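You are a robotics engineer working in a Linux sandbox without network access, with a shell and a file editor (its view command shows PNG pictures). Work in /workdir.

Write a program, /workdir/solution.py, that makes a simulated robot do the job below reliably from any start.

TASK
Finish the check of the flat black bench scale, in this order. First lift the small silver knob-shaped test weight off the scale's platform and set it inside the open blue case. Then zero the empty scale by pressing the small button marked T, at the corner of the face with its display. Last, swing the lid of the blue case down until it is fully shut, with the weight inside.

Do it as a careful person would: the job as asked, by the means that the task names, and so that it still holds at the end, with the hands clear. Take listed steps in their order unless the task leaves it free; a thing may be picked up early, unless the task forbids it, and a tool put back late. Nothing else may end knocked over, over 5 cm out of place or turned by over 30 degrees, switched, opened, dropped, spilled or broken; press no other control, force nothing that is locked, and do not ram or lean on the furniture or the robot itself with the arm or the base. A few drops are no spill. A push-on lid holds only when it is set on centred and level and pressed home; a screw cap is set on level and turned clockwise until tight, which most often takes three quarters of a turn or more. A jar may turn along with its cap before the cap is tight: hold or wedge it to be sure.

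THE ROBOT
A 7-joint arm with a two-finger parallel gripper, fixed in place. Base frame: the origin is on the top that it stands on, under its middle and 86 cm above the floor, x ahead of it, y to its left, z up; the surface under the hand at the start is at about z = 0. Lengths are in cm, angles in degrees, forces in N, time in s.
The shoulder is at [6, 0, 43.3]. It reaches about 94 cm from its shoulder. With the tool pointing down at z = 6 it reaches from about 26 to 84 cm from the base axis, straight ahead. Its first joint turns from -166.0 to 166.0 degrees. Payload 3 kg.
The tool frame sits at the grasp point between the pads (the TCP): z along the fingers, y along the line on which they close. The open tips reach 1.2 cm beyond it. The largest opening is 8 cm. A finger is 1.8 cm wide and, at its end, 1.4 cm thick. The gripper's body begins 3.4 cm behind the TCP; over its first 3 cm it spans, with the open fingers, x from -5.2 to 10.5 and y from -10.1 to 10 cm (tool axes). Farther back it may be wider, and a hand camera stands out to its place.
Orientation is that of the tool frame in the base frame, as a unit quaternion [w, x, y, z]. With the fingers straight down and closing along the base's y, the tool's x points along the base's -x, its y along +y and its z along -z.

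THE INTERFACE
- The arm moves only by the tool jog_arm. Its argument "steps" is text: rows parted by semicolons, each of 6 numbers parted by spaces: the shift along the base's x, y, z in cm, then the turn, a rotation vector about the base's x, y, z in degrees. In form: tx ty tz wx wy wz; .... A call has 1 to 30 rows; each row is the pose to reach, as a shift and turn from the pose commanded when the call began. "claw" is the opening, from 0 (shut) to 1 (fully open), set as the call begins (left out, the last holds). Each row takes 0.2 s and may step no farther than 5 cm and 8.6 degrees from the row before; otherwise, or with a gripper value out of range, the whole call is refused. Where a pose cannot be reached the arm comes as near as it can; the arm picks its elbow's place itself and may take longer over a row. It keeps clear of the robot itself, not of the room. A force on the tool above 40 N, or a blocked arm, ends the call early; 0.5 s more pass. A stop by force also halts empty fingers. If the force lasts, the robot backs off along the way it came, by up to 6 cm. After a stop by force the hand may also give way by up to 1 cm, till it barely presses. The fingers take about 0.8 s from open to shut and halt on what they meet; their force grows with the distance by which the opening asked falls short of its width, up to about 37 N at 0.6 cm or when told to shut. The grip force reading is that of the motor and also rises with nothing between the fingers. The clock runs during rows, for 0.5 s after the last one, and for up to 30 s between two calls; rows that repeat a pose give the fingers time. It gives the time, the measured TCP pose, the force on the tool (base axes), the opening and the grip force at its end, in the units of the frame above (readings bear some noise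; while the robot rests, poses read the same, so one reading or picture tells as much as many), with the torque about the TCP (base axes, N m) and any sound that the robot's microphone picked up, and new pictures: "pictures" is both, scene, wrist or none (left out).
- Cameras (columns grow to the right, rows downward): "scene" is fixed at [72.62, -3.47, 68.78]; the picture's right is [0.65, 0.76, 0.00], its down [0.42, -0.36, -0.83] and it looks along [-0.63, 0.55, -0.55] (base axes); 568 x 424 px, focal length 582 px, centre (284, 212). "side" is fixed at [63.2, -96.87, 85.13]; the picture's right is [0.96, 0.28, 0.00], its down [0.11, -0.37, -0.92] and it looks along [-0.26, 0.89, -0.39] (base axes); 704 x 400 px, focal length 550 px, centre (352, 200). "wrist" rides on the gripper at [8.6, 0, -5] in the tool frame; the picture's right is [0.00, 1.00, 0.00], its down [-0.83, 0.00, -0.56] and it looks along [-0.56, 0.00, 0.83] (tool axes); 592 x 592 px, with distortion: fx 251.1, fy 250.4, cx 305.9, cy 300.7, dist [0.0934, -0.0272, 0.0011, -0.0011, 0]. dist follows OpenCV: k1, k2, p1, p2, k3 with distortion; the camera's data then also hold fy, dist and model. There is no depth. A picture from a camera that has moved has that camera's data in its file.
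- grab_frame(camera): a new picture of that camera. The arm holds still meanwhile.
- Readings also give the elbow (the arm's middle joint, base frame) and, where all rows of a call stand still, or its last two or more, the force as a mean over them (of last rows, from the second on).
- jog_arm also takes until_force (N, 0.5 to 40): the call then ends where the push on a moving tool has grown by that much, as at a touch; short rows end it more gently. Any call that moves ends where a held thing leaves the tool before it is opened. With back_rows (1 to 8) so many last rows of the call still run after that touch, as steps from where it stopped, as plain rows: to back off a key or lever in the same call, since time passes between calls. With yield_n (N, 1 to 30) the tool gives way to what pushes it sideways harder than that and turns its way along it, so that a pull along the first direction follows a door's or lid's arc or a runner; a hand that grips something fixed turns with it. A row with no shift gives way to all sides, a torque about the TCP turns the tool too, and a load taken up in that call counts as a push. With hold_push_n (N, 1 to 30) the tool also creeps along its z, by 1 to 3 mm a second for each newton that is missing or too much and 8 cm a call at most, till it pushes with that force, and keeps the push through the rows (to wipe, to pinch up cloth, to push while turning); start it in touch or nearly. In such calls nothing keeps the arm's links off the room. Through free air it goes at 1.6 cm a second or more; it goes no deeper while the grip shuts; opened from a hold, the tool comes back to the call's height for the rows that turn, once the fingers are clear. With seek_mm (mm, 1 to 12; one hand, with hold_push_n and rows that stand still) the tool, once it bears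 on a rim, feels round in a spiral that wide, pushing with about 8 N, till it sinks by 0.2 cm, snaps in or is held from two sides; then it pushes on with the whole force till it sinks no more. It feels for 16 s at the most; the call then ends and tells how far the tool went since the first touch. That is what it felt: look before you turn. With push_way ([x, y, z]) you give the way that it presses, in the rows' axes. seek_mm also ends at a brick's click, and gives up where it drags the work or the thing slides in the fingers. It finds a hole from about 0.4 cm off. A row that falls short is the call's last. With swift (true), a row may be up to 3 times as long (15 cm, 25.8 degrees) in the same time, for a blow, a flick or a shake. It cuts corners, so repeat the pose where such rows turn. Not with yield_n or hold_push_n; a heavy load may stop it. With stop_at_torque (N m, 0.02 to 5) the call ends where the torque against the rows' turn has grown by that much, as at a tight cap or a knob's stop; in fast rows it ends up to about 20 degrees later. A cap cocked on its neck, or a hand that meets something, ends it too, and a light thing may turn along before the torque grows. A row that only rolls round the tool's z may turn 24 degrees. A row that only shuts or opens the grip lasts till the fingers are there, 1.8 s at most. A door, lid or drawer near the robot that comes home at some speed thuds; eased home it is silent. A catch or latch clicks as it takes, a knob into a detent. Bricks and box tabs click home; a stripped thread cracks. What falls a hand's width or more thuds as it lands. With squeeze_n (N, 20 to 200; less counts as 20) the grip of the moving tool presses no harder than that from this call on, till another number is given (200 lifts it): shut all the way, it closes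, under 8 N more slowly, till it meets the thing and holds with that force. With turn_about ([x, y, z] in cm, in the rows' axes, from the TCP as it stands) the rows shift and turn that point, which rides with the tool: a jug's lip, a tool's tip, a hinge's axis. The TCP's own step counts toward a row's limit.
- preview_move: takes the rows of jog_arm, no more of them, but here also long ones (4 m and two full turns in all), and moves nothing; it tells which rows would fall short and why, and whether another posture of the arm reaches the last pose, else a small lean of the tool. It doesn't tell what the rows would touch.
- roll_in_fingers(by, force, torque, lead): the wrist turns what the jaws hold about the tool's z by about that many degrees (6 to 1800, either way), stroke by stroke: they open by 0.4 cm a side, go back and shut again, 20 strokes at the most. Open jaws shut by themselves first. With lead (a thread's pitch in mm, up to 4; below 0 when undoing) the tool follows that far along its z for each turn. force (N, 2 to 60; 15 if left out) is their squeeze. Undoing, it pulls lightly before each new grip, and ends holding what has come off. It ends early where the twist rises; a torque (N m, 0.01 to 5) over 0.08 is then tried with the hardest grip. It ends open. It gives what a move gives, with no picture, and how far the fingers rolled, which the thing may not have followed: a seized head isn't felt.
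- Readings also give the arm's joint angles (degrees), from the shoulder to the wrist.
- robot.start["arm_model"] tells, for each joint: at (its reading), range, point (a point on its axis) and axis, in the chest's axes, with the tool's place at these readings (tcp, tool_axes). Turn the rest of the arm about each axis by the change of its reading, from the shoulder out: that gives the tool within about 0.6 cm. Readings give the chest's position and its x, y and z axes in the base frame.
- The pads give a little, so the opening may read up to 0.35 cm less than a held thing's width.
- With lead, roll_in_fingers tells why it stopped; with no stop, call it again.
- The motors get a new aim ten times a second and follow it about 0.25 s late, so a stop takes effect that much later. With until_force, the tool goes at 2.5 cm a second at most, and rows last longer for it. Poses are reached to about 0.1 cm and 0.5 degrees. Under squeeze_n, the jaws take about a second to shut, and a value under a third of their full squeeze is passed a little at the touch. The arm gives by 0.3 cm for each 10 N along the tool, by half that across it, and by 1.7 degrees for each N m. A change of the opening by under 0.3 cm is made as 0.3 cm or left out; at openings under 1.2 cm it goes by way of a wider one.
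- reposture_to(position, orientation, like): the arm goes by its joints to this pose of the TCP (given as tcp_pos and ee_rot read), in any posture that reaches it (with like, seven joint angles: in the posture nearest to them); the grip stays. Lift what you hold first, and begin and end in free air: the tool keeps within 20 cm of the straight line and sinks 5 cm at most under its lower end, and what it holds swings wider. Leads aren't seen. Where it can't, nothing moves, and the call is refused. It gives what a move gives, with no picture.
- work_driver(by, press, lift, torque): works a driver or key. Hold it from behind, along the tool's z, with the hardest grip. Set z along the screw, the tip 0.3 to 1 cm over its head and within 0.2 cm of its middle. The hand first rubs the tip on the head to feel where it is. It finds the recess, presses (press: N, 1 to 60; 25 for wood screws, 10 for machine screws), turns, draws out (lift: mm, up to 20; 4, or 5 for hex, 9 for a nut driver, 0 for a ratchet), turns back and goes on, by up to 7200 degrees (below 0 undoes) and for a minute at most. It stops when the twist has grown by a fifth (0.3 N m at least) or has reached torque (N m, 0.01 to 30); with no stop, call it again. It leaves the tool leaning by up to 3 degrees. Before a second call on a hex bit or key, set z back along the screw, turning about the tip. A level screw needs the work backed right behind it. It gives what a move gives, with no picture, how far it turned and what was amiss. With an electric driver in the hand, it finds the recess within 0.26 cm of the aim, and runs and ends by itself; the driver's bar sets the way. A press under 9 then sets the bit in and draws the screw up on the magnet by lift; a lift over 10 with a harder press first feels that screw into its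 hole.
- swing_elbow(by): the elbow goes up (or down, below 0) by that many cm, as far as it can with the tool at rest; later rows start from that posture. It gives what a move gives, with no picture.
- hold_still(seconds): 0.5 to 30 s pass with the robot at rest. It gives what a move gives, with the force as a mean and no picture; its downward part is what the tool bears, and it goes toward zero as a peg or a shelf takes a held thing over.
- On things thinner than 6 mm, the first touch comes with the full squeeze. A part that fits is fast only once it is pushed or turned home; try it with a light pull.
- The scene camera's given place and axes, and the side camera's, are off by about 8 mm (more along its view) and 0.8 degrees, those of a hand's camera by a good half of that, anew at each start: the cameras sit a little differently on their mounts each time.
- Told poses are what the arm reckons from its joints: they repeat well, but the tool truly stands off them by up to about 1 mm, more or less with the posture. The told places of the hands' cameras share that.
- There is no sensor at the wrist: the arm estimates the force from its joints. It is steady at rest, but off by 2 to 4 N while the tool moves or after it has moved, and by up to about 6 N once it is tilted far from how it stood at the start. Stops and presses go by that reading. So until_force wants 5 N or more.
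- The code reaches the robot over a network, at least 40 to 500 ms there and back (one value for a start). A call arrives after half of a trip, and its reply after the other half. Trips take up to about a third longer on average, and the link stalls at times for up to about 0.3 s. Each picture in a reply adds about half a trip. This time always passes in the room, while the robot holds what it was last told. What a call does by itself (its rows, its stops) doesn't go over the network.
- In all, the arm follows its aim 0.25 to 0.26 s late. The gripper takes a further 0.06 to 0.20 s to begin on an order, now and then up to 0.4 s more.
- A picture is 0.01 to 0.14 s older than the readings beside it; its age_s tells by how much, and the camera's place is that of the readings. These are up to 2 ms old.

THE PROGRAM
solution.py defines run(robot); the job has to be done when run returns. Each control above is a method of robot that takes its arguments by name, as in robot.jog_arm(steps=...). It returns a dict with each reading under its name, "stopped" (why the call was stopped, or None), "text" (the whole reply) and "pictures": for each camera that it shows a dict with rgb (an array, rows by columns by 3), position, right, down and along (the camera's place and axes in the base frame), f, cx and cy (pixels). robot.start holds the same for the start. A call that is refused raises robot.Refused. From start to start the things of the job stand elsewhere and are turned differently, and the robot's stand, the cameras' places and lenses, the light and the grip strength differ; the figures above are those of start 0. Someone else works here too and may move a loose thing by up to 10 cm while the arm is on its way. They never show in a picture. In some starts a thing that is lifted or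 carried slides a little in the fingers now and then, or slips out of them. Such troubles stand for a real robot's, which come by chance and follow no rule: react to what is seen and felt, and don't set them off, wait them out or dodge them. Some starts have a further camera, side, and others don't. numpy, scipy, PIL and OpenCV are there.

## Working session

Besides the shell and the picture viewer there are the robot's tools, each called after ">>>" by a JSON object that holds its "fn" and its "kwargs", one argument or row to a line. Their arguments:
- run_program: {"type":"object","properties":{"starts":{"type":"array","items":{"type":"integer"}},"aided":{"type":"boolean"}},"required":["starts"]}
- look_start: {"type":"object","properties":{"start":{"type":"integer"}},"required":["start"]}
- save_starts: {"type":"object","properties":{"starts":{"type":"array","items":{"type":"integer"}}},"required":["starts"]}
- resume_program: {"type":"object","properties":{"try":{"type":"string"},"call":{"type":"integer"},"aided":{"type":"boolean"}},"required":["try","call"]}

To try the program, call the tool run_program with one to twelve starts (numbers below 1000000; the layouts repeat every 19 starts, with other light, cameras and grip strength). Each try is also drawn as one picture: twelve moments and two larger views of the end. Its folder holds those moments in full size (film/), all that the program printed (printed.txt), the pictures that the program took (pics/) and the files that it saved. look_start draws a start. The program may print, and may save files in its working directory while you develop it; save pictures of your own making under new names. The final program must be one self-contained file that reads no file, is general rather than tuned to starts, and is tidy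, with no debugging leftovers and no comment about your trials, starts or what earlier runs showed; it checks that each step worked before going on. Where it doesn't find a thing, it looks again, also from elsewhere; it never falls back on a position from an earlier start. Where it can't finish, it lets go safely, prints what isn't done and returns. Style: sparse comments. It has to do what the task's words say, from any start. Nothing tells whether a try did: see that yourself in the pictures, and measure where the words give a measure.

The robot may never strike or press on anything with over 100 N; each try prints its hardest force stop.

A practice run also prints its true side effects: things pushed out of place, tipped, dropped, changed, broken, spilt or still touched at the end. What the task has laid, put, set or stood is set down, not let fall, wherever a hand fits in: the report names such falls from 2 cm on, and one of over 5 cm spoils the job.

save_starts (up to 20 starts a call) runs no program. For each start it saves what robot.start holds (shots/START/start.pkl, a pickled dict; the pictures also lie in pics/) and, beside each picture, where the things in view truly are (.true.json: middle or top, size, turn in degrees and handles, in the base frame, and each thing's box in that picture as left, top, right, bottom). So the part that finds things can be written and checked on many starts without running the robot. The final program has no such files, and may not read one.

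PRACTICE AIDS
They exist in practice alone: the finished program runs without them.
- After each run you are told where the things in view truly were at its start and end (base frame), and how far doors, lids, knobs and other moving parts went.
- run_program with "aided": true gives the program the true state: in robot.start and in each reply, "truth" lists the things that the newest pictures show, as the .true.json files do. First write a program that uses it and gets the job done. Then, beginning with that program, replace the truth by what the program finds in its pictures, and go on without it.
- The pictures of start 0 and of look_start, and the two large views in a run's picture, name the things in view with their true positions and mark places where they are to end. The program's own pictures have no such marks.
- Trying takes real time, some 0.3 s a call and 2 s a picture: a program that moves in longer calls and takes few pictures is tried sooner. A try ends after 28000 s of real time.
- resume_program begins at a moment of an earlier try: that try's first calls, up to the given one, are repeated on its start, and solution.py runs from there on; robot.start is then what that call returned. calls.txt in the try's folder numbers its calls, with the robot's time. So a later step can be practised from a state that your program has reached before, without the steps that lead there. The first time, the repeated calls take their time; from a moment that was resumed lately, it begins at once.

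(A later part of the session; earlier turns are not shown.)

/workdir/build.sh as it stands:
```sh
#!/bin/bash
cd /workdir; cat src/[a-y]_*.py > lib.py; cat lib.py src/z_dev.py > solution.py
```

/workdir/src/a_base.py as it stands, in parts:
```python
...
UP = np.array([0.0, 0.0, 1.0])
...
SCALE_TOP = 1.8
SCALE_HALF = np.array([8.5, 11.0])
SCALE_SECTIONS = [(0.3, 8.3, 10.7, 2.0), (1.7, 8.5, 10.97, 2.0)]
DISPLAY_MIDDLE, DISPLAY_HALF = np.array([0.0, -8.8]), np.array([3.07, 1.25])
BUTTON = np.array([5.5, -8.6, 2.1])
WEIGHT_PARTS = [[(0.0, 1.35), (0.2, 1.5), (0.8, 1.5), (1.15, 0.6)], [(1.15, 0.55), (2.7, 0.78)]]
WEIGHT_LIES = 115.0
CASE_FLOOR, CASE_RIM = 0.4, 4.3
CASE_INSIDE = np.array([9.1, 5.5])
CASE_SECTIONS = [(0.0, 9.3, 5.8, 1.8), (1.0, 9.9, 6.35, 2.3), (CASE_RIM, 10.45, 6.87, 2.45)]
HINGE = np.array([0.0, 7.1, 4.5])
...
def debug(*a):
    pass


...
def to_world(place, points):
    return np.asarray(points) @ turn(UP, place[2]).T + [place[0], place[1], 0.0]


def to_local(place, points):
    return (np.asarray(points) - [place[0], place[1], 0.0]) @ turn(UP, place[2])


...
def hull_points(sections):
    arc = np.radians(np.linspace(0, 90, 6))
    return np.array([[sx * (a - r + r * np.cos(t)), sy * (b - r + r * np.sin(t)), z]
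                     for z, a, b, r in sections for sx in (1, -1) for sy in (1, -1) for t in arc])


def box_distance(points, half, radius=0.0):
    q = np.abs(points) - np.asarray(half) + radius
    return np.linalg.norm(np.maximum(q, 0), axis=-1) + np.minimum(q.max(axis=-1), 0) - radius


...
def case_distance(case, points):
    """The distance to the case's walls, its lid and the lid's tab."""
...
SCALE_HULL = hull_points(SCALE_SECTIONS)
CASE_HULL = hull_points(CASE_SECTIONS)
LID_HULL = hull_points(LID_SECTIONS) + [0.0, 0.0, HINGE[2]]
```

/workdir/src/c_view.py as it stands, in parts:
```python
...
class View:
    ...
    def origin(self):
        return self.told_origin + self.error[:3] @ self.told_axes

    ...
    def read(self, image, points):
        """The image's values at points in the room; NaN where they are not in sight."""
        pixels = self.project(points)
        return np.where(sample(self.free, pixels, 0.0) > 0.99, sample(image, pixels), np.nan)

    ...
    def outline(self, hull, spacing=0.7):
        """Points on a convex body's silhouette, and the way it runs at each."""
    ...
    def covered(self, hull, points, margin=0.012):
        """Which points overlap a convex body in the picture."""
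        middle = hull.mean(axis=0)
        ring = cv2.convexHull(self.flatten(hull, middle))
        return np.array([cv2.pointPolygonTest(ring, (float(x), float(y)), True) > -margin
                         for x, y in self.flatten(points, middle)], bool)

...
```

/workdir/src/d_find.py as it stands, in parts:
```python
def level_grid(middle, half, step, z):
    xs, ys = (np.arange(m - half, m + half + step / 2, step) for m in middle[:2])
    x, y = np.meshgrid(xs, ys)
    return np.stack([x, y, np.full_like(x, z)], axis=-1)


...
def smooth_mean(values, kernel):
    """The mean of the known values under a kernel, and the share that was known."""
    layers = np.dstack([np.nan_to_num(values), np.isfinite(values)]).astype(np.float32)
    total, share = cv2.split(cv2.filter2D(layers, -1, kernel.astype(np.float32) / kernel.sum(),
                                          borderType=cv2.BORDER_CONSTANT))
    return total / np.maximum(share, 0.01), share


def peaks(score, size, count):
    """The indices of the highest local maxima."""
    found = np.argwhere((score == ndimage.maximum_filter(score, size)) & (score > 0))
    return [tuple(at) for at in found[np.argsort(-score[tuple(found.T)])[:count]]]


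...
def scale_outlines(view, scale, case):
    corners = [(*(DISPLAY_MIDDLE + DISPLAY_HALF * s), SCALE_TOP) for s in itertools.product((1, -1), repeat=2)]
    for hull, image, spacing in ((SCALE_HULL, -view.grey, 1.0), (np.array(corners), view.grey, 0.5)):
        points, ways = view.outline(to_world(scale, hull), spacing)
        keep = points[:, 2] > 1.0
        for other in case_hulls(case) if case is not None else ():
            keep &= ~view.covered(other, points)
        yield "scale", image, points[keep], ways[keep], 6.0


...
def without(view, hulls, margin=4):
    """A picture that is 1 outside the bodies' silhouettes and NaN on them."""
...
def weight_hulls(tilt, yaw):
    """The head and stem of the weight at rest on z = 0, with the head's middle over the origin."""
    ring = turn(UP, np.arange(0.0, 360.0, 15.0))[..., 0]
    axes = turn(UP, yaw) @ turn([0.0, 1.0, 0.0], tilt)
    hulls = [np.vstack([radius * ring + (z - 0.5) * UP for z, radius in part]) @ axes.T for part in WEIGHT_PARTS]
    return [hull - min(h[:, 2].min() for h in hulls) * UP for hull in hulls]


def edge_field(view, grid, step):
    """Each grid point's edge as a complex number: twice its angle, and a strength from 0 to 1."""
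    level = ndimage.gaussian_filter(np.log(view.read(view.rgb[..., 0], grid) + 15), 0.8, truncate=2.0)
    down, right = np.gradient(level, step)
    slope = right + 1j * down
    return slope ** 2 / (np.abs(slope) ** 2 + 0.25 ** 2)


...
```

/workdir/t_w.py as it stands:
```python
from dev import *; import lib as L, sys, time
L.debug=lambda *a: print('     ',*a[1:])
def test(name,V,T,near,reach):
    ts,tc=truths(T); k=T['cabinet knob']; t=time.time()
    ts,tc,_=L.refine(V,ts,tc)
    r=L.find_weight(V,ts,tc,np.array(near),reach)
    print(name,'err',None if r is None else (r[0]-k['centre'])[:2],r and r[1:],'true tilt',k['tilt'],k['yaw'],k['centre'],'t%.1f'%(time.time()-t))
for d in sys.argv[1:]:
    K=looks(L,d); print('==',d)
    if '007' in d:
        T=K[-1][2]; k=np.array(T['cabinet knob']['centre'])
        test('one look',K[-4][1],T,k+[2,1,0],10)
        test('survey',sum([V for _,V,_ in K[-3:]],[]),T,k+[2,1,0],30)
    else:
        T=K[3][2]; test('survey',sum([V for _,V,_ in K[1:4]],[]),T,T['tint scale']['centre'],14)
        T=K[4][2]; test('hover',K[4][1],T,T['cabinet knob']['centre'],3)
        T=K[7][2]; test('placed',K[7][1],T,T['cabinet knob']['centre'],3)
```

View /workdir/v/a.png

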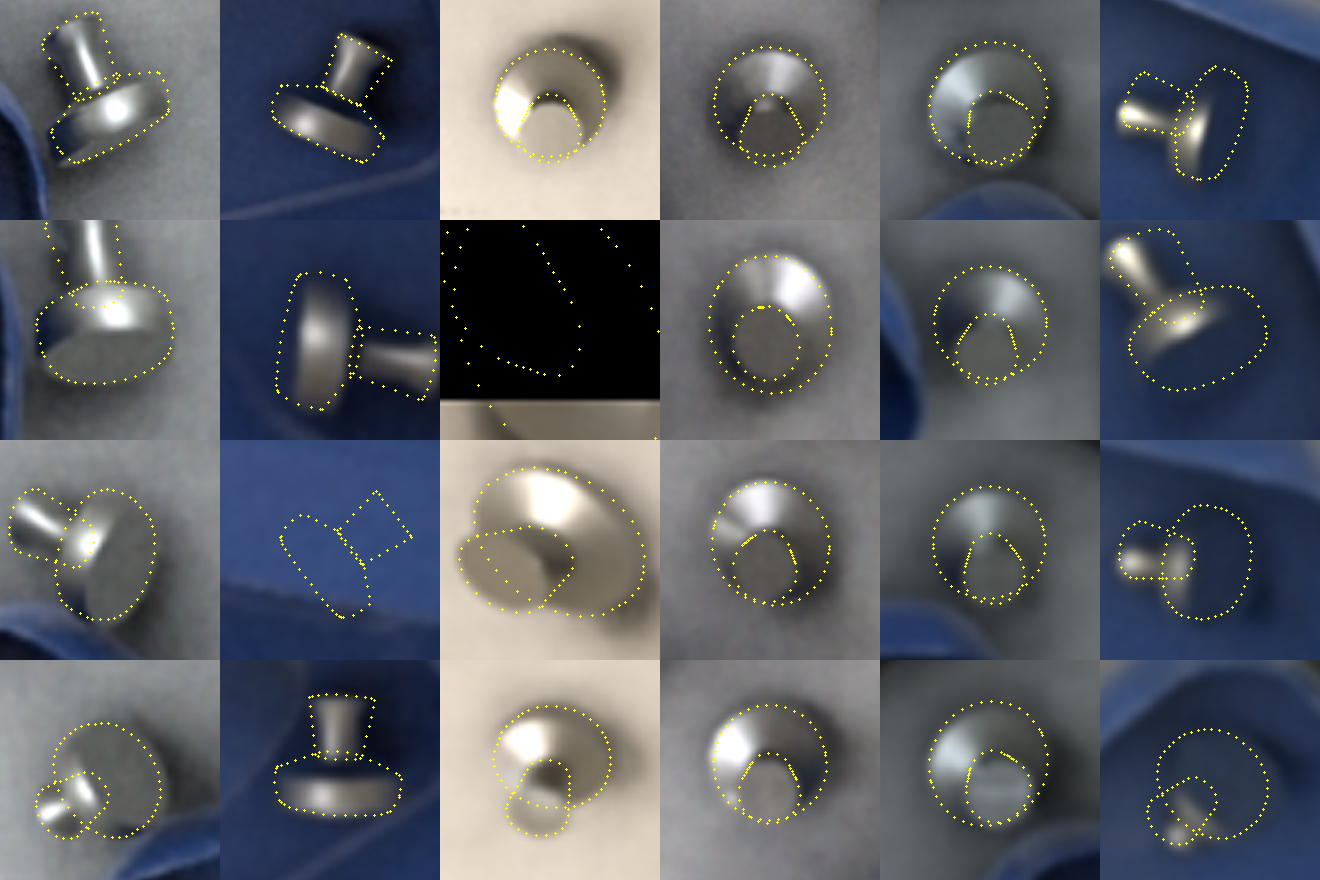

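```bash
cd /workdir && python - <<'E'
def sub(f,a,b):
    s=open(f).read(); assert a in s,(f,a); open(f,'w').write(s.replace(a,b))
s=open('src/d_find.py').read()
a=s.index('def edge_field(')
s=s[:a]+'''def edge_field(view, scale, grid, step):
    """The brightness on a grid, without the scale's markings, and its edges as strength times e^(2i angle)."""
    plain = view.rgb[..., 0] * without(view, [to_world(scale, DISPLAY_HULL), to_world(scale, BUTTON_HULL)], 1)
    level = ndimage.gaussian_filter(np.log(view.read(plain, grid) + 15), 0.8, truncate=2.0)
    down, right = np.gradient(level, step)
    return level, (right + 1j * down) ** 2 * (1.0 / (right ** 2 + down ** 2 + 0.25 ** 2))


def ground(scale, case, points):
    """The height of whatever the weight would rest on at these points."""
    on_scale = box_distance(to_local(scale, points)[..., :2], SCALE_HALF, 2.0) < 0.9
    in_case = box_distance(to_local(case, points)[..., :2], [10.2, 6.6], 2.0) < 0.0
    return np.maximum(SCALE_TOP * on_scale, CASE_FLOOR * in_case)


def weight_outline(view, foot, posture, level):
    """The weight's silhouette cast on a level plane: complex offsets from the foot, and e^(2i angle) of the normals."""
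    head, stem = (hull + foot for hull in weight_hulls(*posture))
    ends = []
    for hull, other in ((head, stem), (stem, head)):
        points, ways = view.outline(hull, 0.25)
        keep = ~view.covered(other, points, -0.001) | ((hull is stem) & (points[:, 2] > foot[2] + 2.4))
        ends.append(np.array([points, points + 0.05 * ways])[:, keep] - view.origin)
    ends = np.concatenate(ends, axis=1)
    spots, ahead = (ends * (level - view.origin[2]) / ends[..., 2:] + view.origin - foot) @ [1.0, 1j, 0.0]
    return spots, -np.exp(2j * np.angle(ahead - spots))


def fit_weight(views, scale, case, near):
    """Matches the weight close to a point on the ground. Gives score, foot, tilt and yaw."""
    postures = [(0.0, 0.0)] + [(WEIGHT_LIES, yaw) for yaw in np.arange(0.0, 360.0, 20.0)]
    step, half, shifts = 0.1, 70, np.arange(-15, 16)
    grid, inner = level_grid(near, half * step, step, near[2] + 1.0), np.ix_(half + shifts, half + shifts)
    radius = np.linalg.norm(level_grid([0.0, 0.0], 2.8, step, 0.0), axis=-1)
    scores, count = np.zeros((len(postures), len(shifts), len(shifts))), 0.6
    for view in views:
        ray = view.origin - grid[half, half]
        length = np.linalg.norm(ray)
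        sight = grid[half, half] + np.outer(np.arange(2.0, min(30.0, length), 0.3), ray / length)
        if np.isnan(view.read(view.grey, grid[half, half])) or ray[2] < 0.45 * length or case_distance(case, sight).min() < 0:
            continue
        level, field = edge_field(view, scale, grid, step)
        (disc, on_disc), (ring, on_ring) = (smooth_mean(level, zone) for zone in (radius < 1.4, abs(radius - 2.4) < 0.4))
        shine = 0.25 * (np.clip(disc - ring, 0.0, 1.0) * on_disc * (on_ring > 0.3))[inner]
        trust, field = min(1.0, view.focal[0] / length / 8.0), np.nan_to_num(field)
        count += trust
        for score, posture in zip(scores, postures):
            spots, normals = weight_outline(view, near, posture, near[2] + 1.0)
            rows, columns = (np.clip(np.add.outer(np.rint(part / step).astype(int) + half, shifts), 0, 2 * half)
                             for part in (spots.imag, spots.real))
            match = (field[rows[:, :, None], columns[:, None]] * normals.conj()[:, None, None]).real.mean(axis=0)
            score += trust * (match + shine)
    scores *= ground(scale, case, grid[inner]) == near[2]
    i, row, column = np.unravel_index(scores.argmax(), scores.shape)
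    return scores.max() / count, grid[inner][row, column] - UP, *postures[i]


def find_weight(views, scale, case, near, reach):
    """The weight, standing or lying within reach of a point, as (foot, tilt, yaw), or None."""
    step = 0.2
    grid = level_grid(near, reach + 2.0, step, 0.0)
    grid[..., 2] = ground(scale, case, grid)
    disc = np.linalg.norm(level_grid([0.0, 0.0], 1.8, step, 0.0), axis=-1) < 1.85
    roundness, count, red = 0.0, 0.5, 0.0
    for view in views:
        field = edge_field(view, scale, grid + UP, step)[1]
        strength, seen = smooth_mean(np.abs(field), disc)
        straight = np.hypot(smooth_mean(field.real, disc)[0], smooth_mean(field.imag, disc)[0])
        roundness, count = roundness + seen * (strength - straight), count + seen
        red += np.nan_to_num(view.read(view.red.astype(np.float32), grid + UP))
    allowed = ~ndimage.binary_fill_holes(ndimage.binary_dilation(red > 0.5 * count, iterations=3))
    allowed &= np.linalg.norm(grid[..., :2] - near[:2], axis=-1) < reach
    fits = [fit_weight(views, scale, case, np.array([*grid[row, column, :2], z]))
            for row, column in peaks(roundness / count * allowed, 11, 8)
            for z in np.unique(grid[max(row - 5, 0):row + 6, max(column - 5, 0):column + 6, 2])]
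    fits.sort(key=lambda fit: -fit[0])
    debug('weight', *[(round(float(f[0]), 2), f[1].round(1).tolist(), f[2], float(f[3])) for f in fits[:1] + [f for f in fits if np.linalg.norm(f[1] - fits[0][1]) > 3][:2]])
    return fits[0][1:] if fits and fits[0][0] > 0.25 else None
'''
s=s.replace('''    corners = [(*(DISPLAY_MIDDLE + DISPLAY_HALF * s), SCALE_TOP) for s in itertools.product((1, -1), repeat=2)]
''','').replace("(np.array(corners), view.grey, 0.5)","(DISPLAY_HULL, view.grey, 0.5)")
open('src/d_find.py','w').write(s)
sub('src/a_base.py',"DISPLAY_MIDDLE, DISPLAY_HALF = np.array([0.0, -8.8]), np.array([3.07, 1.25])\n","")
sub('src/a_base.py',"\nCASE_HULL =","\nDISPLAY_HULL = hull_points([(SCALE_TOP, 3.07, 1.25, 0.05)]) + [0.0, -8.8, 0.0]\nBUTTON_HULL = hull_points([(-0.3, 0.9, 0.9, 0.9), (0.0, 0.9, 0.9, 0.9)]) + BUTTON\nCASE_HULL =")
sub('src/a_base.py',"CASE_INSIDE = np.array([9.1, 5.5])\n","")
sub('src/a_base.py',"(0.2, 1.5), (0.8, 1.5), (1.15, 0.6)], [(1.15, 0.55)","(0.3, 1.5), (0.8, 1.5), (1.25, 0.6)], [(1.25, 0.55)")
E
./build.sh; sed -i "s/^L.debug=.*/L.debug=lambda *a: print('     ',*a[1:],end=' ')/; s/'true tilt',k\['tilt'\],k\['yaw'\],k\['centre'\],'t%.1f'%(time.time()-t))/'tilt',k['tilt'])/; s/,r and r\[1:\],/,/" t_w.py
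(python t_w.py runs/007_start{15,16,17,18} runs/006_start{0,1,3,4,5,6} > v/a.txt 2>&1 & python t_w.py runs/007_start{21,23,25,28} runs/006_start{7,8,9,10,11,12} > v/b.txt 2>&1; wait; cat v/a.txt v/b.txt | cut -c1-200)
```

```text
== runs/007_start15
      (0.31, [31.1, 43.0, 0.0], 115.0, 320.0) (0.19, [27.6, 38.3, 1.8], 115.0, 180.0) (0.16, [37.1, 47.4, 0.4], 115.0, 140.0) one look err [-0.7  0.3] tilt 115
      (0.34, [31.1, 43.0, 0.0], 115.0, 320.0) (0.24, [51.1, 51.2, 0.0], 115.0, 0.0) (0.17, [45.2, 61.5, 0.4], 115.0, 180.0) survey err [-0.7  0.3] tilt 115
== runs/007_start16
      (0.31, [42.8, 53.3, 0.4], 115.0, 180.0) (0.16, [36.0, 49.6, 0.4], 0.0, 0.0) (0.14, [42.8, 43.7, 0.4], 0.0, 0.0) one look err [ 0.9 -0.1] tilt 115
      (0.38, [42.7, 53.4, 0.4], 115.0, 180.0) (0.21, [30.8, 26.5, 0.0], 115.0, 120.0) (0.19, [30.4, 27.0, 0.0], 115.0, 300.0) survey err [ 0.8 -0. ] tilt 115
== runs/007_start17
      (0.43, [31.6, 34.8, 1.8], 0.0, 0.0) (0.33, [31.5, 25.1, 0.0], 115.0, 120.0) (0.17, [31.3, 26.7, 0.0], 115.0, 280.0) one look err [0.1 0. ] tilt 0
      (0.51, [31.7, 34.7, 1.8], 0.0, 0.0) (0.27, [55.8, 18.1, 0.0], 115.0, 60.0) (0.27, [41.9, 34.5, 0.4], 115.0, 20.0) survey err [ 0.2 -0.1] tilt 0
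== runs/007_start18
      (0.5, [38.6, 39.9, 0.0], 0.0, 0.0) (0.15, [45.2, 50.5, 0.0], 115.0, 220.0) (0.03, [45.7, 41.5, 0.0], 115.0, 120.0) one look err [ 0.  -0.1] tilt 0
      (0.49, [38.6, 40.0, 0.0], 0.0, 0.0) (0.25, [27.6, 56.5, 0.4], 115.0, 140.0) (0.23, [37.2, 58.9, 0.0], 115.0, 240.0) survey err [ 0. -0.] tilt 0
== runs/006_start0
      (0.62, [7.5, 45.9, 1.8], 0.0, 0.0) (0.18, [18.2, 28.2, 1.8], 115.0, 160.0) (0.18, [14.2, 51.3, 1.8], 0.0, 0.0) survey err [-0.3  0.2] tilt 0
      (0.44, [7.8, 45.9, 1.8], 0.0, 0.0) hover err [0.  0.2] tilt 0
      (0.63, [33.3, 58.3, 0.4], 0.0, 0.0) placed err [-0.1  0.2] tilt 0
== runs/006_start1
      (0.75, [9.6, 37.4, 1.8], 0.0, 0.0) (0.23, [21.2, 25.3, 1.8], 0.0, 0.0) (0.22, [18.8, 47.4, 1.8], 115.0, 220.0) survey err [0.  0.1] tilt 0
      (0.68, [9.9, 37.6, 1.8], 0.0, 0.0) hover err [0.3 0.3] tilt 0
      (0.62, [31.3, 52.7, 0.4], 0.0, 0.0) placed err [0.4 0. ] tilt 0
== runs/006_start3
      (0.89, [22.2, 40.3, 1.8], 0.0, 0.0) (0.22, [18.4, 27.5, 1.8], 115.0, 140.0) (0.2, [26.9, 38.3, 1.8], 0.0, 0.0) survey err [-0.  0.] tilt 0
      (0.63, [22.3, 40.4, 1.8], 0.0, 0.0) hover err [0.1 0.1] tilt 0
      (0.52, [39.2, 52.2, 0.4], 0.0, 0.0) placed err [ 0.  -0.1] tilt 0
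== runs/006_start4
      (0.76, [20.4, 44.9, 1.8], 0.0, 0.0) (0.24, [18.5, 27.4, 1.8], 115.0, 140.0) (0.19, [27.9, 37.0, 1.8], 115.0, 120.0) survey err [-0.  0.] tilt 0
      (0.48, [20.5, 45.0, 1.8], 0.0, 0.0) hover err [0.1 0.1] tilt 0
      (0.48, [28.4, 62.7, 0.4], 0.0, 0.0) placed err [ 0.1 -0.1] tilt 0
== runs/006_start5
      (0.84, [23.2, 33.5, 1.8], 0.0, 0.0) (0.19, [22.1, 24.1, 1.8], 115.0, 140.0) (0.18, [30.1, 35.2, 1.8], 0.0, 0.0) survey err [-0.1  0. ] tilt 0
      (0.54, [23.3, 33.6, 1.8], 0.0, 0.0) hover err [0.  0.1] tilt 0
      (0.67, [35.9, 53.0, 0.4], 0.0, 0.0) placed err [-0.2 -0.1] tilt 0
== runs/006_start6
      (0.9, [14.4, 36.4, 1.8], 0.0, 0.0) (0.19, [14.9, 53.7, 1.8], 115.0, 120.0) (0.18, [26.7, 30.5, 0.0], 115.0, 0.0) survey err [-0.  -0.1] tilt 0
      (0.62, [14.6, 36.6, 1.8], 0.0, 0.0) hover err [0.2 0.1] tilt 0
      (0.6, [40.7, 54.0, 0.4], 0.0, 0.0) placed err [ 0.2 -0.1] tilt 0
== runs/007_start21
      (0.4, [28.4, 38.3, 0.0], 0.0, 0.0) (0.27, [29.4, 47.3, 0.0], 115.0, 120.0) (0.24, [29.6, 46.7, 0.4], 115.0, 80.0) one look err [0.  0.1] tilt 0
      (0.45, [28.4, 38.2, 0.0], 0.0, 0.0) (0.22, [44.4, 20.9, 0.0], 0.0, 0.0) (0.2, [38.8, 38.2, 0.4], 115.0, 300.0) survey err [0. 0.] tilt 0
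== runs/007_start23
      (0.52, [19.5, 53.5, 0.0], 0.0, 0.0) (0.29, [32.7, 53.9, 0.4], 115.0, 40.0) (0.19, [16.5, 49.7, 1.8], 115.0, 220.0) one look err [0.1 0. ] tilt 0
      (0.56, [19.4, 53.5, 0.0], 0.0, 0.0) (0.18, [26.8, 38.6, 1.8], 0.0, 0.0) (0.17, [22.6, 77.3, 0.0], 115.0, 100.0) survey err [-0. -0.] tilt 0
== runs/007_start25
      (0.49, [14.4, 52.6, 1.8], 0.0, 0.0) (0.19, [10.4, 45.8, 1.8], 115.0, 320.0) (0.14, [19.4, 47.6, 1.8], 0.0, 0.0) one look err [-0.   0.1] tilt 0
      (0.6, [14.3, 52.7, 1.8], 0.0, 0.0) (0.35, [28.7, 56.3, 0.4], 115.0, 120.0) (0.35, [28.5, 56.5, 0.0], 115.0, 120.0) survey err [-0.1  0.2] tilt 0
== runs/007_start28
      (0.29, [38.3, 49.9, 0.4], 115.0, 240.0) (0.13, [41.1, 58.0, 0.4], 115.0, 80.0) (0.12, [46.6, 42.4, 0.4], 0.0, 0.0) one look err [ 0.2 -0.8] tilt 117
      (0.31, [37.4, 50.8, 0.4], 115.0, 340.0) (0.28, [49.0, 39.0, 0.4], 115.0, 20.0) (0.23, [26.8, 38.3, 1.8], 0.0, 0.0) survey err [-0.7  0.1] tilt 117
== runs/006_start7
      (0.55, [27.9, 20.8, 1.8], 0.0, 0.0) (0.26, [28.1, 1.5, 1.8], 115.0, 120.0) (0.18, [27.4, 10.6, 1.8], 115.0, 0.0) survey err [-0.1  0.1] tilt 0
      (0.54, [28.1, 20.9, 1.8], 0.0, 0.0) hover err [0.1 0.2] tilt 0
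      (0.54, [57.7, 23.1, 0.4], 0.0, 0.0) placed err [ 0.2 -0. ] tilt 0
== runs/006_start8
      (0.78, [26.0, 35.2, 1.8], 0.0, 0.0) (0.24, [22.8, 24.7, 1.8], 115.0, 180.0) (0.24, [25.7, 49.7, 0.4], 115.0, 120.0) survey err [0.2 0.1] tilt 0
      (0.49, [26.0, 35.4, 1.8], 0.0, 0.0) hover err [0.2 0.3] tilt 0
      (0.59, [34.6, 54.9, 0.4], 0.0, 0.0) placed err [0.3 0.3] tilt 0
== runs/006_start9
      (0.77, [8.6, 37.4, 1.8], 0.0, 0.0) (0.23, [11.1, 30.0, 0.0], 115.0, 240.0) (0.23, [5.5, 39.5, 1.8], 115.0, 140.0) survey err [0.  0.1] tilt 0
      (0.7, [8.7, 37.3, 1.8], 0.0, 0.0) hover err [0.1 0. ] tilt 0
      (0.56, [43.6, 48.3, 0.4], 0.0, 0.0) placed err [0.2 0. ] tilt 0
== runs/006_start10
      (0.83, [16.8, 44.7, 1.8], 0.0, 0.0) (0.21, [21.6, 24.4, 1.8], 115.0, 140.0) (0.18, [30.6, 27.3, 0.0], 115.0, 340.0) survey err [0.1 0.1] tilt 0
      (0.67, [16.8, 44.7, 1.8], 0.0, 0.0) hover err [0.1 0.1] tilt 0
      (0.62, [37.7, 47.4, 0.4], 0.0, 0.0) placed err [0.1 0. ] tilt 0
== runs/006_start11
      (0.79, [11.2, 39.9, 1.8], 0.0, 0.0) (0.23, [10.7, 30.1, 0.0], 115.0, 240.0) (0.21, [26.8, 38.1, 1.8], 0.0, 0.0) survey err [-0.2 -0.1] tilt 0
      (0.7, [11.3, 39.9, 1.8], 0.0, 0.0) hover err [-0.1 -0.1] tilt 0
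      (0.6, [45.9, 43.0, 0.4], 0.0, 0.0) placed err [-0.2  0. ] tilt 0
== runs/006_start12
      (0.95, [20.9, 39.1, 1.8], 0.0, 0.0) (0.2, [10.3, 45.7, 1.8], 115.0, 320.0) (0.2, [26.6, 38.6, 1.8], 0.0, 0.0) survey err [-0.  0.] tilt 0
      (0.57, [20.9, 39.0, 1.8], 0.0, 0.0) hover err [-0.  -0.1] tilt 0
      (0.65, [27.0, 61.7, 0.4], 0.0, 0.0) placed err [ 0.  -0.1] tilt 0
```

```bash
cd /workdir && ls && cat build.sh && wc -l src/* && cat src/a_base.py src/b_arm.py src/c_view.py
```

```text
build.sh
dev.py
exp_drop.py
exp_head.py
kin0.py
lib.py
mont.py
pics
rep.py
runs
shots
solution.py
src
start0
summ.py
t_draw.py
t_fit.py
t_pics.py
t_plan.py
t_shape.py
t_start.py
t_w.py
t_wall.py
t_wshape.py
tile.py
v
#!/bin/bash
cd /workdir; cat src/[a-y]_*.py > lib.py; cat lib.py src/z_dev.py > solution.py
  105 src/a_base.py
  118 src/b_arm.py
  111 src/c_view.py
  288 src/d_find.py
  266 src/e_plan.py
  236 src/f_job.py
   49 src/z_dev.py
 1173 total
"""Stow the test weight in the blue case, zero the scale, then shut the case.

Lengths are in cm and angles in degrees. A tool pose is [x, y, z, yaw, roll, pitch]: the
fingers point down, the yaw turns them about the vertical, roll and pitch lean them about
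the tool's own x and y.
"""
import itertools

import cv2
import numpy as np
from scipy import ndimage, sparse
from scipy.optimize import least_squares, minimize
from scipy.sparse.csgraph import dijkstra
from scipy.spatial.transform import Rotation

UP = np.array([0.0, 0.0, 1.0])
TIP = 1.2

# Shapes in each thing's own frame. A section is (height, half length, half width, corner radius).
SCALE_TOP = 1.8
SCALE_HALF = np.array([8.5, 11.0])
SCALE_SECTIONS = [(0.3, 8.3, 10.7, 2.0), (1.7, 8.5, 10.97, 2.0)]
BUTTON = np.array([5.5, -8.6, 2.1])
WEIGHT_PARTS = [[(0.0, 1.35), (0.3, 1.5), (0.8, 1.5), (1.25, 0.6)], [(1.25, 0.55), (2.7, 0.78)]]
WEIGHT_LIES = 115.0
CASE_FLOOR, CASE_RIM = 0.4, 4.3
CASE_SECTIONS = [(0.0, 9.3, 5.8, 1.8), (1.0, 9.9, 6.35, 2.3), (CASE_RIM, 10.45, 6.87, 2.45)]
HINGE = np.array([0.0, 7.1, 4.5])
LID_SECTIONS = [(0.0, 10.45, 6.8, 2.35), (2.0, 10.28, 6.6, 2.1), (2.65, 9.75, 6.1, 2.0), (3.0, 9.25, 5.6, 1.8)]
LID_ROUNDING, LID_TOP = 1.1, 7.5
LID_OPEN, LID_TIPS = 105.0, 52.0

GRIP_HEIGHT = 2.45
PICK_OPENING, RELEASE = 6.0, 3.6
CARRY_CLEARANCE = 1.0
CLEAR_HEIGHT, SURVEY_HEIGHT = 24.0, 27.0
HOOK_GAP, HOOK_DEPTH, SLIDE = 0.55, 0.5, 3.0
HIT = 25.0


def debug(*a):
    pass


class Unfinished(Exception):
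    """A step that could not be done."""


def turn(axis, degrees):
    return Rotation.from_rotvec(np.multiply.outer(np.radians(degrees), axis)).as_matrix()


def wrap(degrees):
    return (degrees + 180.0) % 360.0 - 180.0


def heading(vector):
    return np.degrees(np.arctan2(vector[..., 1], vector[..., 0]))


def to_world(place, points):
    return np.asarray(points) @ turn(UP, place[2]).T + [place[0], place[1], 0.0]


def to_local(place, points):
    return (np.asarray(points) - [place[0], place[1], 0.0]) @ turn(UP, place[2])


def swing(points, angle):
    """Turns points of the shut lid about the hinge, in the case's frame."""
    return (np.asarray(points) - HINGE) @ turn([-1.0, 0.0, 0.0], angle).T + HINGE


def hull_points(sections):
    arc = np.radians(np.linspace(0, 90, 6))
    return np.array([[sx * (a - r + r * np.cos(t)), sy * (b - r + r * np.sin(t)), z]
                     for z, a, b, r in sections for sx in (1, -1) for sy in (1, -1) for t in arc])


def box_distance(points, half, radius=0.0):
    q = np.abs(points) - np.asarray(half) + radius
    return np.linalg.norm(np.maximum(q, 0), axis=-1) + np.minimum(q.max(axis=-1), 0) - radius


def prism_distance(flat, z, low, high):
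    tall = np.maximum(low - z, z - high)
    return np.hypot(np.maximum(flat, 0), np.maximum(tall, 0)) + np.minimum(np.maximum(flat, tall), 0)


def case_distance(case, points):
    """The distance to the case's walls, its lid and the lid's tab."""
    local = to_local(case, points)
    walls = prism_distance(np.abs(box_distance(local[..., :2], [10.2, 6.6], 2.0)) - 0.4, local[..., 2], 0.0, CASE_RIM + 0.1)
    local = swing(local, -case[3]) - HINGE * UP
    lid = prism_distance(box_distance(local[..., :2], [9.4, 5.7], 1.2), local[..., 2], -1.0, 1.9) - LID_ROUNDING
    tab = box_distance(local - [0.0, -7.0, 0.65], [3.1, 0.45, 0.5])
    return np.minimum.reduce([walls, np.maximum(lid, -local[..., 2]), tab])


SCALE_HULL = hull_points(SCALE_SECTIONS)
DISPLAY_HULL = hull_points([(SCALE_TOP, 3.07, 1.25, 0.05)]) + [0.0, -8.8, 0.0]
BUTTON_HULL = hull_points([(-0.3, 0.9, 0.9, 0.9), (0.0, 0.9, 0.9, 0.9)]) + BUTTON
CASE_HULL = hull_points(CASE_SECTIONS)
LID_HULL = hull_points(LID_SECTIONS) + [0.0, 0.0, HINGE[2]]


# The arm as spheres (x, y, z, radius), in the frames of links 2 to 6 and of the tool.
LINK_SPHERES = {
    1: [(0, 0, 3, 6), (0, 0, 8, 5.5), (0, -12, 0, 6), (0, -17, 0, 6)],
    2: [(0, 0, -6, 6), (0, 0, -10, 6), (8.25, 6, 0, 5.5), (8.25, 2, 0, 5.5)],
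    3: [(0, 0, 2, 5.5), (0, 0, 6, 5.5), (-8.25, 9.5, 0, 6), (-8.25, 6, 0, 5.5)],
    4: [(0, 3, 0, 5.4), (0, 5.6, 0, 5.3), (0, 8.2, 0, 5.1), (0, 0, -22, 6), (0, 5.2, -18, 5),
        (0, 8, -13, 4), (0, 9, -7, 4)],
    5: [(0, 0, 0.8, 5.2), (8.8, 3.5, 0, 4.8), (8.8, 0, 0, 4.8), (8.8, -3, 0, 4.7), (4.4, 0, 0, 5)],
}
CAMERA_SPHERES = [(8.9, y, -6.0, 1.5) for y in (-0.5, 0.5)] + [(7, 0, -7, 0.8), (5, 0, -7.7, 0.8)]
BODY_SPHERES = (
    [(0, y, -5.4, 2.1) for y in np.linspace(-8, 8, 9)]
    + [(0, y, -8.2, 2.9 - abs(y) / 15) for y in np.linspace(-7.5, 7.5, 7)]
    + [(x, y, z, 1.0) for x in (-1.1, 1.1) for y in (-9.1, 9.1) for z in (-4.4, -9.5)]
    + [(-4.3, y, z, 1.0) for y in (-0.7, 0.7) for z in (-4.5, -6.7)]
    + [(0, 0, -13.5, 4.6), (0, 7.5, -11, 1.8)] + [(x, -7, -12.4, 2.1) for x in (-1.3, 1.3)])
FINGER_SPHERES = [(-0.3, 0.7, 0.55, 0.65), (0.3, 0.7, 0.55, 0.65), (0, 0.75, -0.3, 0.92),
                  (0, 0.95, -1.2, 1.0), (0, 1.3, -2.1, 1.1), (0, 1.5, -3, 1.2)]
# The robot's own plate, and the post on it.
STAND_MIDDLE, STAND_HALF, STAND_TOP = np.array([-2.4, 4.2]), np.array([17.0, 17.3]), 10.0
POST_MIDDLE, POST_RADIUS = np.array([-15.5, 17.0]), 3.5


def hand_spheres(opening, camera=True):
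    fingers = [(x, side * (y + opening / 2), z, r) for x, y, z, r in FINGER_SPHERES for side in (1, -1)]
    return np.array(fingers + BODY_SPHERES + (CAMERA_SPHERES if camera else []))


def tool_axes(poses):
    poses = np.asarray(poses, float)
    lean = np.stack([poses[..., 4], poses[..., 5], 0 * poses[..., 5]], axis=-1)
    lean = Rotation.from_rotvec(lean.reshape(-1, 3), degrees=True).as_matrix()
    axes = turn(UP, poses[..., 3].ravel()) @ np.diag([-1.0, 1.0, -1.0]) @ lean
    return axes.reshape(poses.shape[:-1] + (3, 3))


def pose_of(position, axes, near_yaw):
    lean = Rotation.align_vectors(axes[:, 2], -UP)[0]
    upright = lean.inv().as_matrix() @ axes
    yaw = near_yaw + wrap(heading(-upright[:, 0]) - near_yaw)
    return np.array([*position, yaw, *(lean.as_rotvec(degrees=True) @ upright)[:2]])


def place_spheres(origins, axes, spheres):
    return origins[:, None] + (axes @ spheres[:, :3].T).transpose(0, 2, 1)


def between(poses, shift=1.5, angle=5.0):
    """The poses along straight legs through the given ones, at most so far apart."""
    out = [np.asarray(poses[0], float)]
    for goal in poses[1:]:
        step = goal - out[-1]
        count = int(max(np.linalg.norm(step[:3]) / shift, np.linalg.norm(step[3:]) / angle)) + 1
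        out += list(np.linspace(out[-1], goal, count + 1)[1:])
    return np.array(out)


class Arm:
    """Kinematics, for many postures at once."""

    def __init__(self, start):
        model = start["arm_model"]
        chest, origin = np.array(start["chest axes"]), np.array(start["chest position"])
        self.points = np.array(model["point"]) @ chest + origin
        axes = np.array(model["axis"]) @ chest
        self.axes = a = axes / np.linalg.norm(axes, axis=1, keepdims=True)
        self.at, self.limits = np.array(model["at"]), np.array(model["range"])
        tool = np.array(model["tool_axes"]) @ chest
        self.origins = np.vstack([self.points[:6], np.array(model["tcp"]) @ chest + origin])
        self.bases = []
        for z, y in [(a[0], a[1]), (a[1], -a[2]), (a[2], a[3]), (-a[3], a[4]), (a[4], a[5]),
                     (-a[5], -a[6]), (tool[2] / np.linalg.norm(tool[2]), tool[1])]:
            x = np.cross(y, z) / np.linalg.norm(np.cross(y, z))
            self.bases.append(np.column_stack([x, np.cross(z, x), z]))

    def forward(self, q):
        """Each link's origin and axes (the last is the tool), and the Jacobian."""
        q = np.atleast_2d(q)
        rot, shift = np.tile(np.eye(3), (len(q), 1, 1)), np.zeros((len(q), 3))
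        frames, screws = [], []
        for i, (point, axis) in enumerate(zip(self.points, self.axes)):
            pivot = rot @ point + shift
            screws.append((pivot, rot @ axis))
            rot = rot @ turn(axis, q[:, i] - self.at[i])
            shift = pivot - rot @ point
            frames.append((rot @ self.origins[i] + shift, rot @ self.bases[i]))
        columns = [np.hstack([np.cross(a, frames[6][0] - p) / 40.0, a]) for p, a in screws]
        return frames, np.stack(columns, axis=-1)

    def solve(self, poses, seed=None, rounds=9):
        """Joint angles for the poses, elbow up or near the seed, and their room to the limits."""
        poses = np.atleast_2d(poses)
        q = np.tile([0.0, 10.0, 0.0, 135.0, 0.0, 35.0, 0.0] if seed is None else seed, (len(poses), 1))
        if seed is None:
            q[:, 0] = self.bearing(poses)
            q[:, 6] = q[:, 0] - poses[:, 3]
        target = tool_axes(poses)
        for _ in range(rounds):
            frames, jacobian = self.forward(q)
            twist = Rotation.from_matrix(target @ frames[6][1].transpose(0, 2, 1)).as_rotvec()
            error = np.hstack([(poses[:, :3] - frames[6][0]) / 40.0, twist])
            gram = jacobian @ jacobian.transpose(0, 2, 1) + 1e-4 * np.eye(6)
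            step = np.degrees(jacobian.transpose(0, 2, 1) @ np.linalg.solve(gram, error[..., None]))[..., 0]
            q += step / np.maximum(np.abs(step).max(axis=1, keepdims=True) / 20.0, 1.0)
        room = np.minimum(q - self.limits[:, 0], self.limits[:, 1] - q).min(axis=1)
        return q, np.where(np.linalg.norm(error, axis=1) < 0.02, room, -99.0)

    def bearing(self, points):
        return heading(np.asarray(points)[..., :2] - self.points[0, :2])

    def spheres(self, q, opening, camera=True):
        """Centres and radii, fingers first."""
        frames, _ = self.forward(q)
        parts = [(6, hand_spheres(opening, camera))] + [(i, np.array(s, float)) for i, s in LINK_SPHERES.items()]
        centres = [place_spheres(*frames[i], s) for i, s in parts]
        return np.concatenate(centres, axis=1), np.concatenate([s[:, 3] for _, s in parts])


def sample(image, pixels, outside=np.nan):
    flat = np.nan_to_num(pixels.reshape(-1, 2), nan=-9.0)
    values = ndimage.map_coordinates(image, [flat[:, 1], flat[:, 0]], order=1, cval=outside)
    return values.reshape(pixels.shape[:-1])


class View:
    """One picture. `error` is its camera's mounting error, shared by that camera's pictures."""

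    def __init__(self, name, picture, error, centres, radii):
        self.name, self.error = name, error
        self.told_origin = np.array(picture["position"], float)
        self.told_axes = np.array([picture[key] for key in ("right", "down", "along")], float)
        self.focal = np.array([picture["f"], picture.get("fy", picture["f"])])
        self.centre = np.array([picture["cx"], picture["cy"]]) - 0.5
        self.dist = np.array(picture.get("dist", np.zeros(5)), float)
        self.rgb = rgb = cv2.GaussianBlur(picture["rgb"].astype(np.float32), (0, 0), 0.6)
        self.grey = rgb.mean(axis=2)
        self.tint = cv2.GaussianBlur(rgb[..., 2] - rgb[..., 0], (0, 0), 0.6)
        self.blue = (self.tint > 0.27 * (rgb[..., 2] + rgb[..., 0]) + 4) & (rgb[..., 2] > 1.25 * rgb[..., 1])
        self.red = rgb[..., 0] > 1.7 * rgb[..., 1:].max(axis=2) + 5
        self.free = self.uncovered(centres, radii)

    def uncovered(self, centres, radii):
        """Where the robot does not hide the room."""
        rows, columns = self.grey.shape
        rays = self.rays(np.stack(np.meshgrid(np.arange(2, columns, 4), np.arange(2, rows, 4)), axis=-1))
        offsets = centres - self.origin
        along = rays @ offsets.T
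        margin = 0.55 if self.name == "wrist" else 1.8
        hidden = ((along > 0) & ((offsets ** 2).sum(axis=1) - along ** 2 < (radii + margin) ** 2)).any(axis=-1)
        return cv2.resize(1 - hidden.astype(np.float32), (columns, rows), interpolation=cv2.INTER_NEAREST)

    @property
    def origin(self):
        return self.told_origin + self.error[:3] @ self.told_axes

    @property
    def axes(self):
        return cv2.Rodrigues(np.radians(self.error[3:]))[0] @ self.told_axes

    def rays(self, pixels):
        flat = ((pixels - self.centre) / self.focal).reshape(-1, 1, 2)
        flat = cv2.undistortPoints(flat, np.eye(3), self.dist).reshape(np.shape(pixels))
        rays = np.concatenate([flat, np.ones_like(flat[..., :1])], axis=-1) @ self.axes
        return rays / np.linalg.norm(rays, axis=-1, keepdims=True)

    def on_level(self, pixels, z):
        rays = self.rays(pixels)
        return self.origin + rays * (z - self.origin[2]) / np.minimum(rays[..., 2:], -0.02)

    def project(self, points):
        local = (points - self.origin) @ self.axes.T
        x, y = np.moveaxis(local[..., :2] / np.maximum(local[..., 2:], 1e-3), -1, 0)
        k1, k2, p1, p2, k3 = self.dist
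        r2 = x * x + y * y
        gain = np.where(r2 < 3.2, 1 + r2 * (k1 + r2 * (k2 + r2 * k3)), np.nan)
        bent = [x * gain + 2 * p1 * x * y + p2 * (r2 + 2 * x * x), y * gain + p1 * (r2 + 2 * y * y) + 2 * p2 * x * y]
        return np.stack(bent, axis=-1) * self.focal + self.centre

    def read(self, image, points):
        """The image's values at points in the room; NaN where they are not in sight."""
        pixels = self.project(points)
        return np.where(sample(self.free, pixels, 0.0) > 0.99, sample(image, pixels), np.nan)

    def flatten(self, points, towards):
        """Perspective coordinates for a camera at this place that is aimed at `towards`."""
        z = (towards - self.origin) / np.linalg.norm(towards - self.origin)
        x = np.cross(z, self.axes[1]) / np.linalg.norm(np.cross(z, self.axes[1]))
        local = (points - self.origin) @ np.array([x, np.cross(z, x), z]).T
        return (local[..., :2] / np.maximum(local[..., 2:], 0.1)).astype(np.float32)

    def outline(self, hull, spacing=0.7):
        """Points on a convex body's silhouette, and the way it runs at each."""
        ring = hull[cv2.convexHull(self.flatten(hull, hull.mean(axis=0)), returnPoints=False)[:, 0]]
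        sides = np.roll(ring, -1, axis=0) - ring
        lengths = np.linalg.norm(sides, axis=1)
        ends = np.cumsum(lengths)
        along = np.arange(spacing / 2, ends[-1], spacing)
        i = np.searchsorted(ends, along)
        ways = sides[i] / lengths[i, None]
        return ring[i] + ways * (along - ends[i] + lengths[i])[:, None], ways

    def covered(self, hull, points, margin=0.012):
        """Which points overlap a convex body in the picture."""
        middle = hull.mean(axis=0)
        ring = cv2.convexHull(self.flatten(hull, middle))
        return np.array([cv2.pointPolygonTest(ring, (float(x), float(y)), True) > -margin
                         for x, y in self.flatten(points, middle)], bool)

    def edges(self, image, points, ways, reach, least):
        """Seeks the steepest outward fall of the image across an outline.

        Gives the outward normals, the pixels found, which were in sight and which had an edge.
        """
        pixels = self.project(points)
        tangents = self.project(points + 0.05 * ways) - pixels
        tangents /= np.linalg.norm(tangents, axis=1, keepdims=True)
        normals = np.column_stack([tangents[:, 1], -tangents[:, 0]])
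        steps = np.arange(-reach - 1.5, reach + 1.6, 0.5)
        lines = pixels[:, None] + normals[:, None] * steps[:, None]
        profile = sum(sample(image, lines + k * tangents[:, None]) for k in (-1, 0, 1)) / 3
        in_sight = np.isfinite(profile).all(axis=1) & (sample(self.free, lines, 0.0) > 0.99).all(axis=1)
        fall = np.nan_to_num(profile[:, :-4] - profile[:, 4:])
        best = fall[:, 1:-1].argmax(axis=1) + 1
        before, peak, after = (fall[np.arange(len(fall)), best + k] for k in (-1, 0, 1))
        fine = 0.5 * (before - after) / np.minimum(before - 2 * peak + after, -1e-6)
        found = pixels + normals * (steps[best + 2] + 0.5 * np.clip(fine, -1, 1))[:, None]
        return normals, found, in_sight, in_sight & (peak > least) & (peak >= np.maximum(before, after))
```

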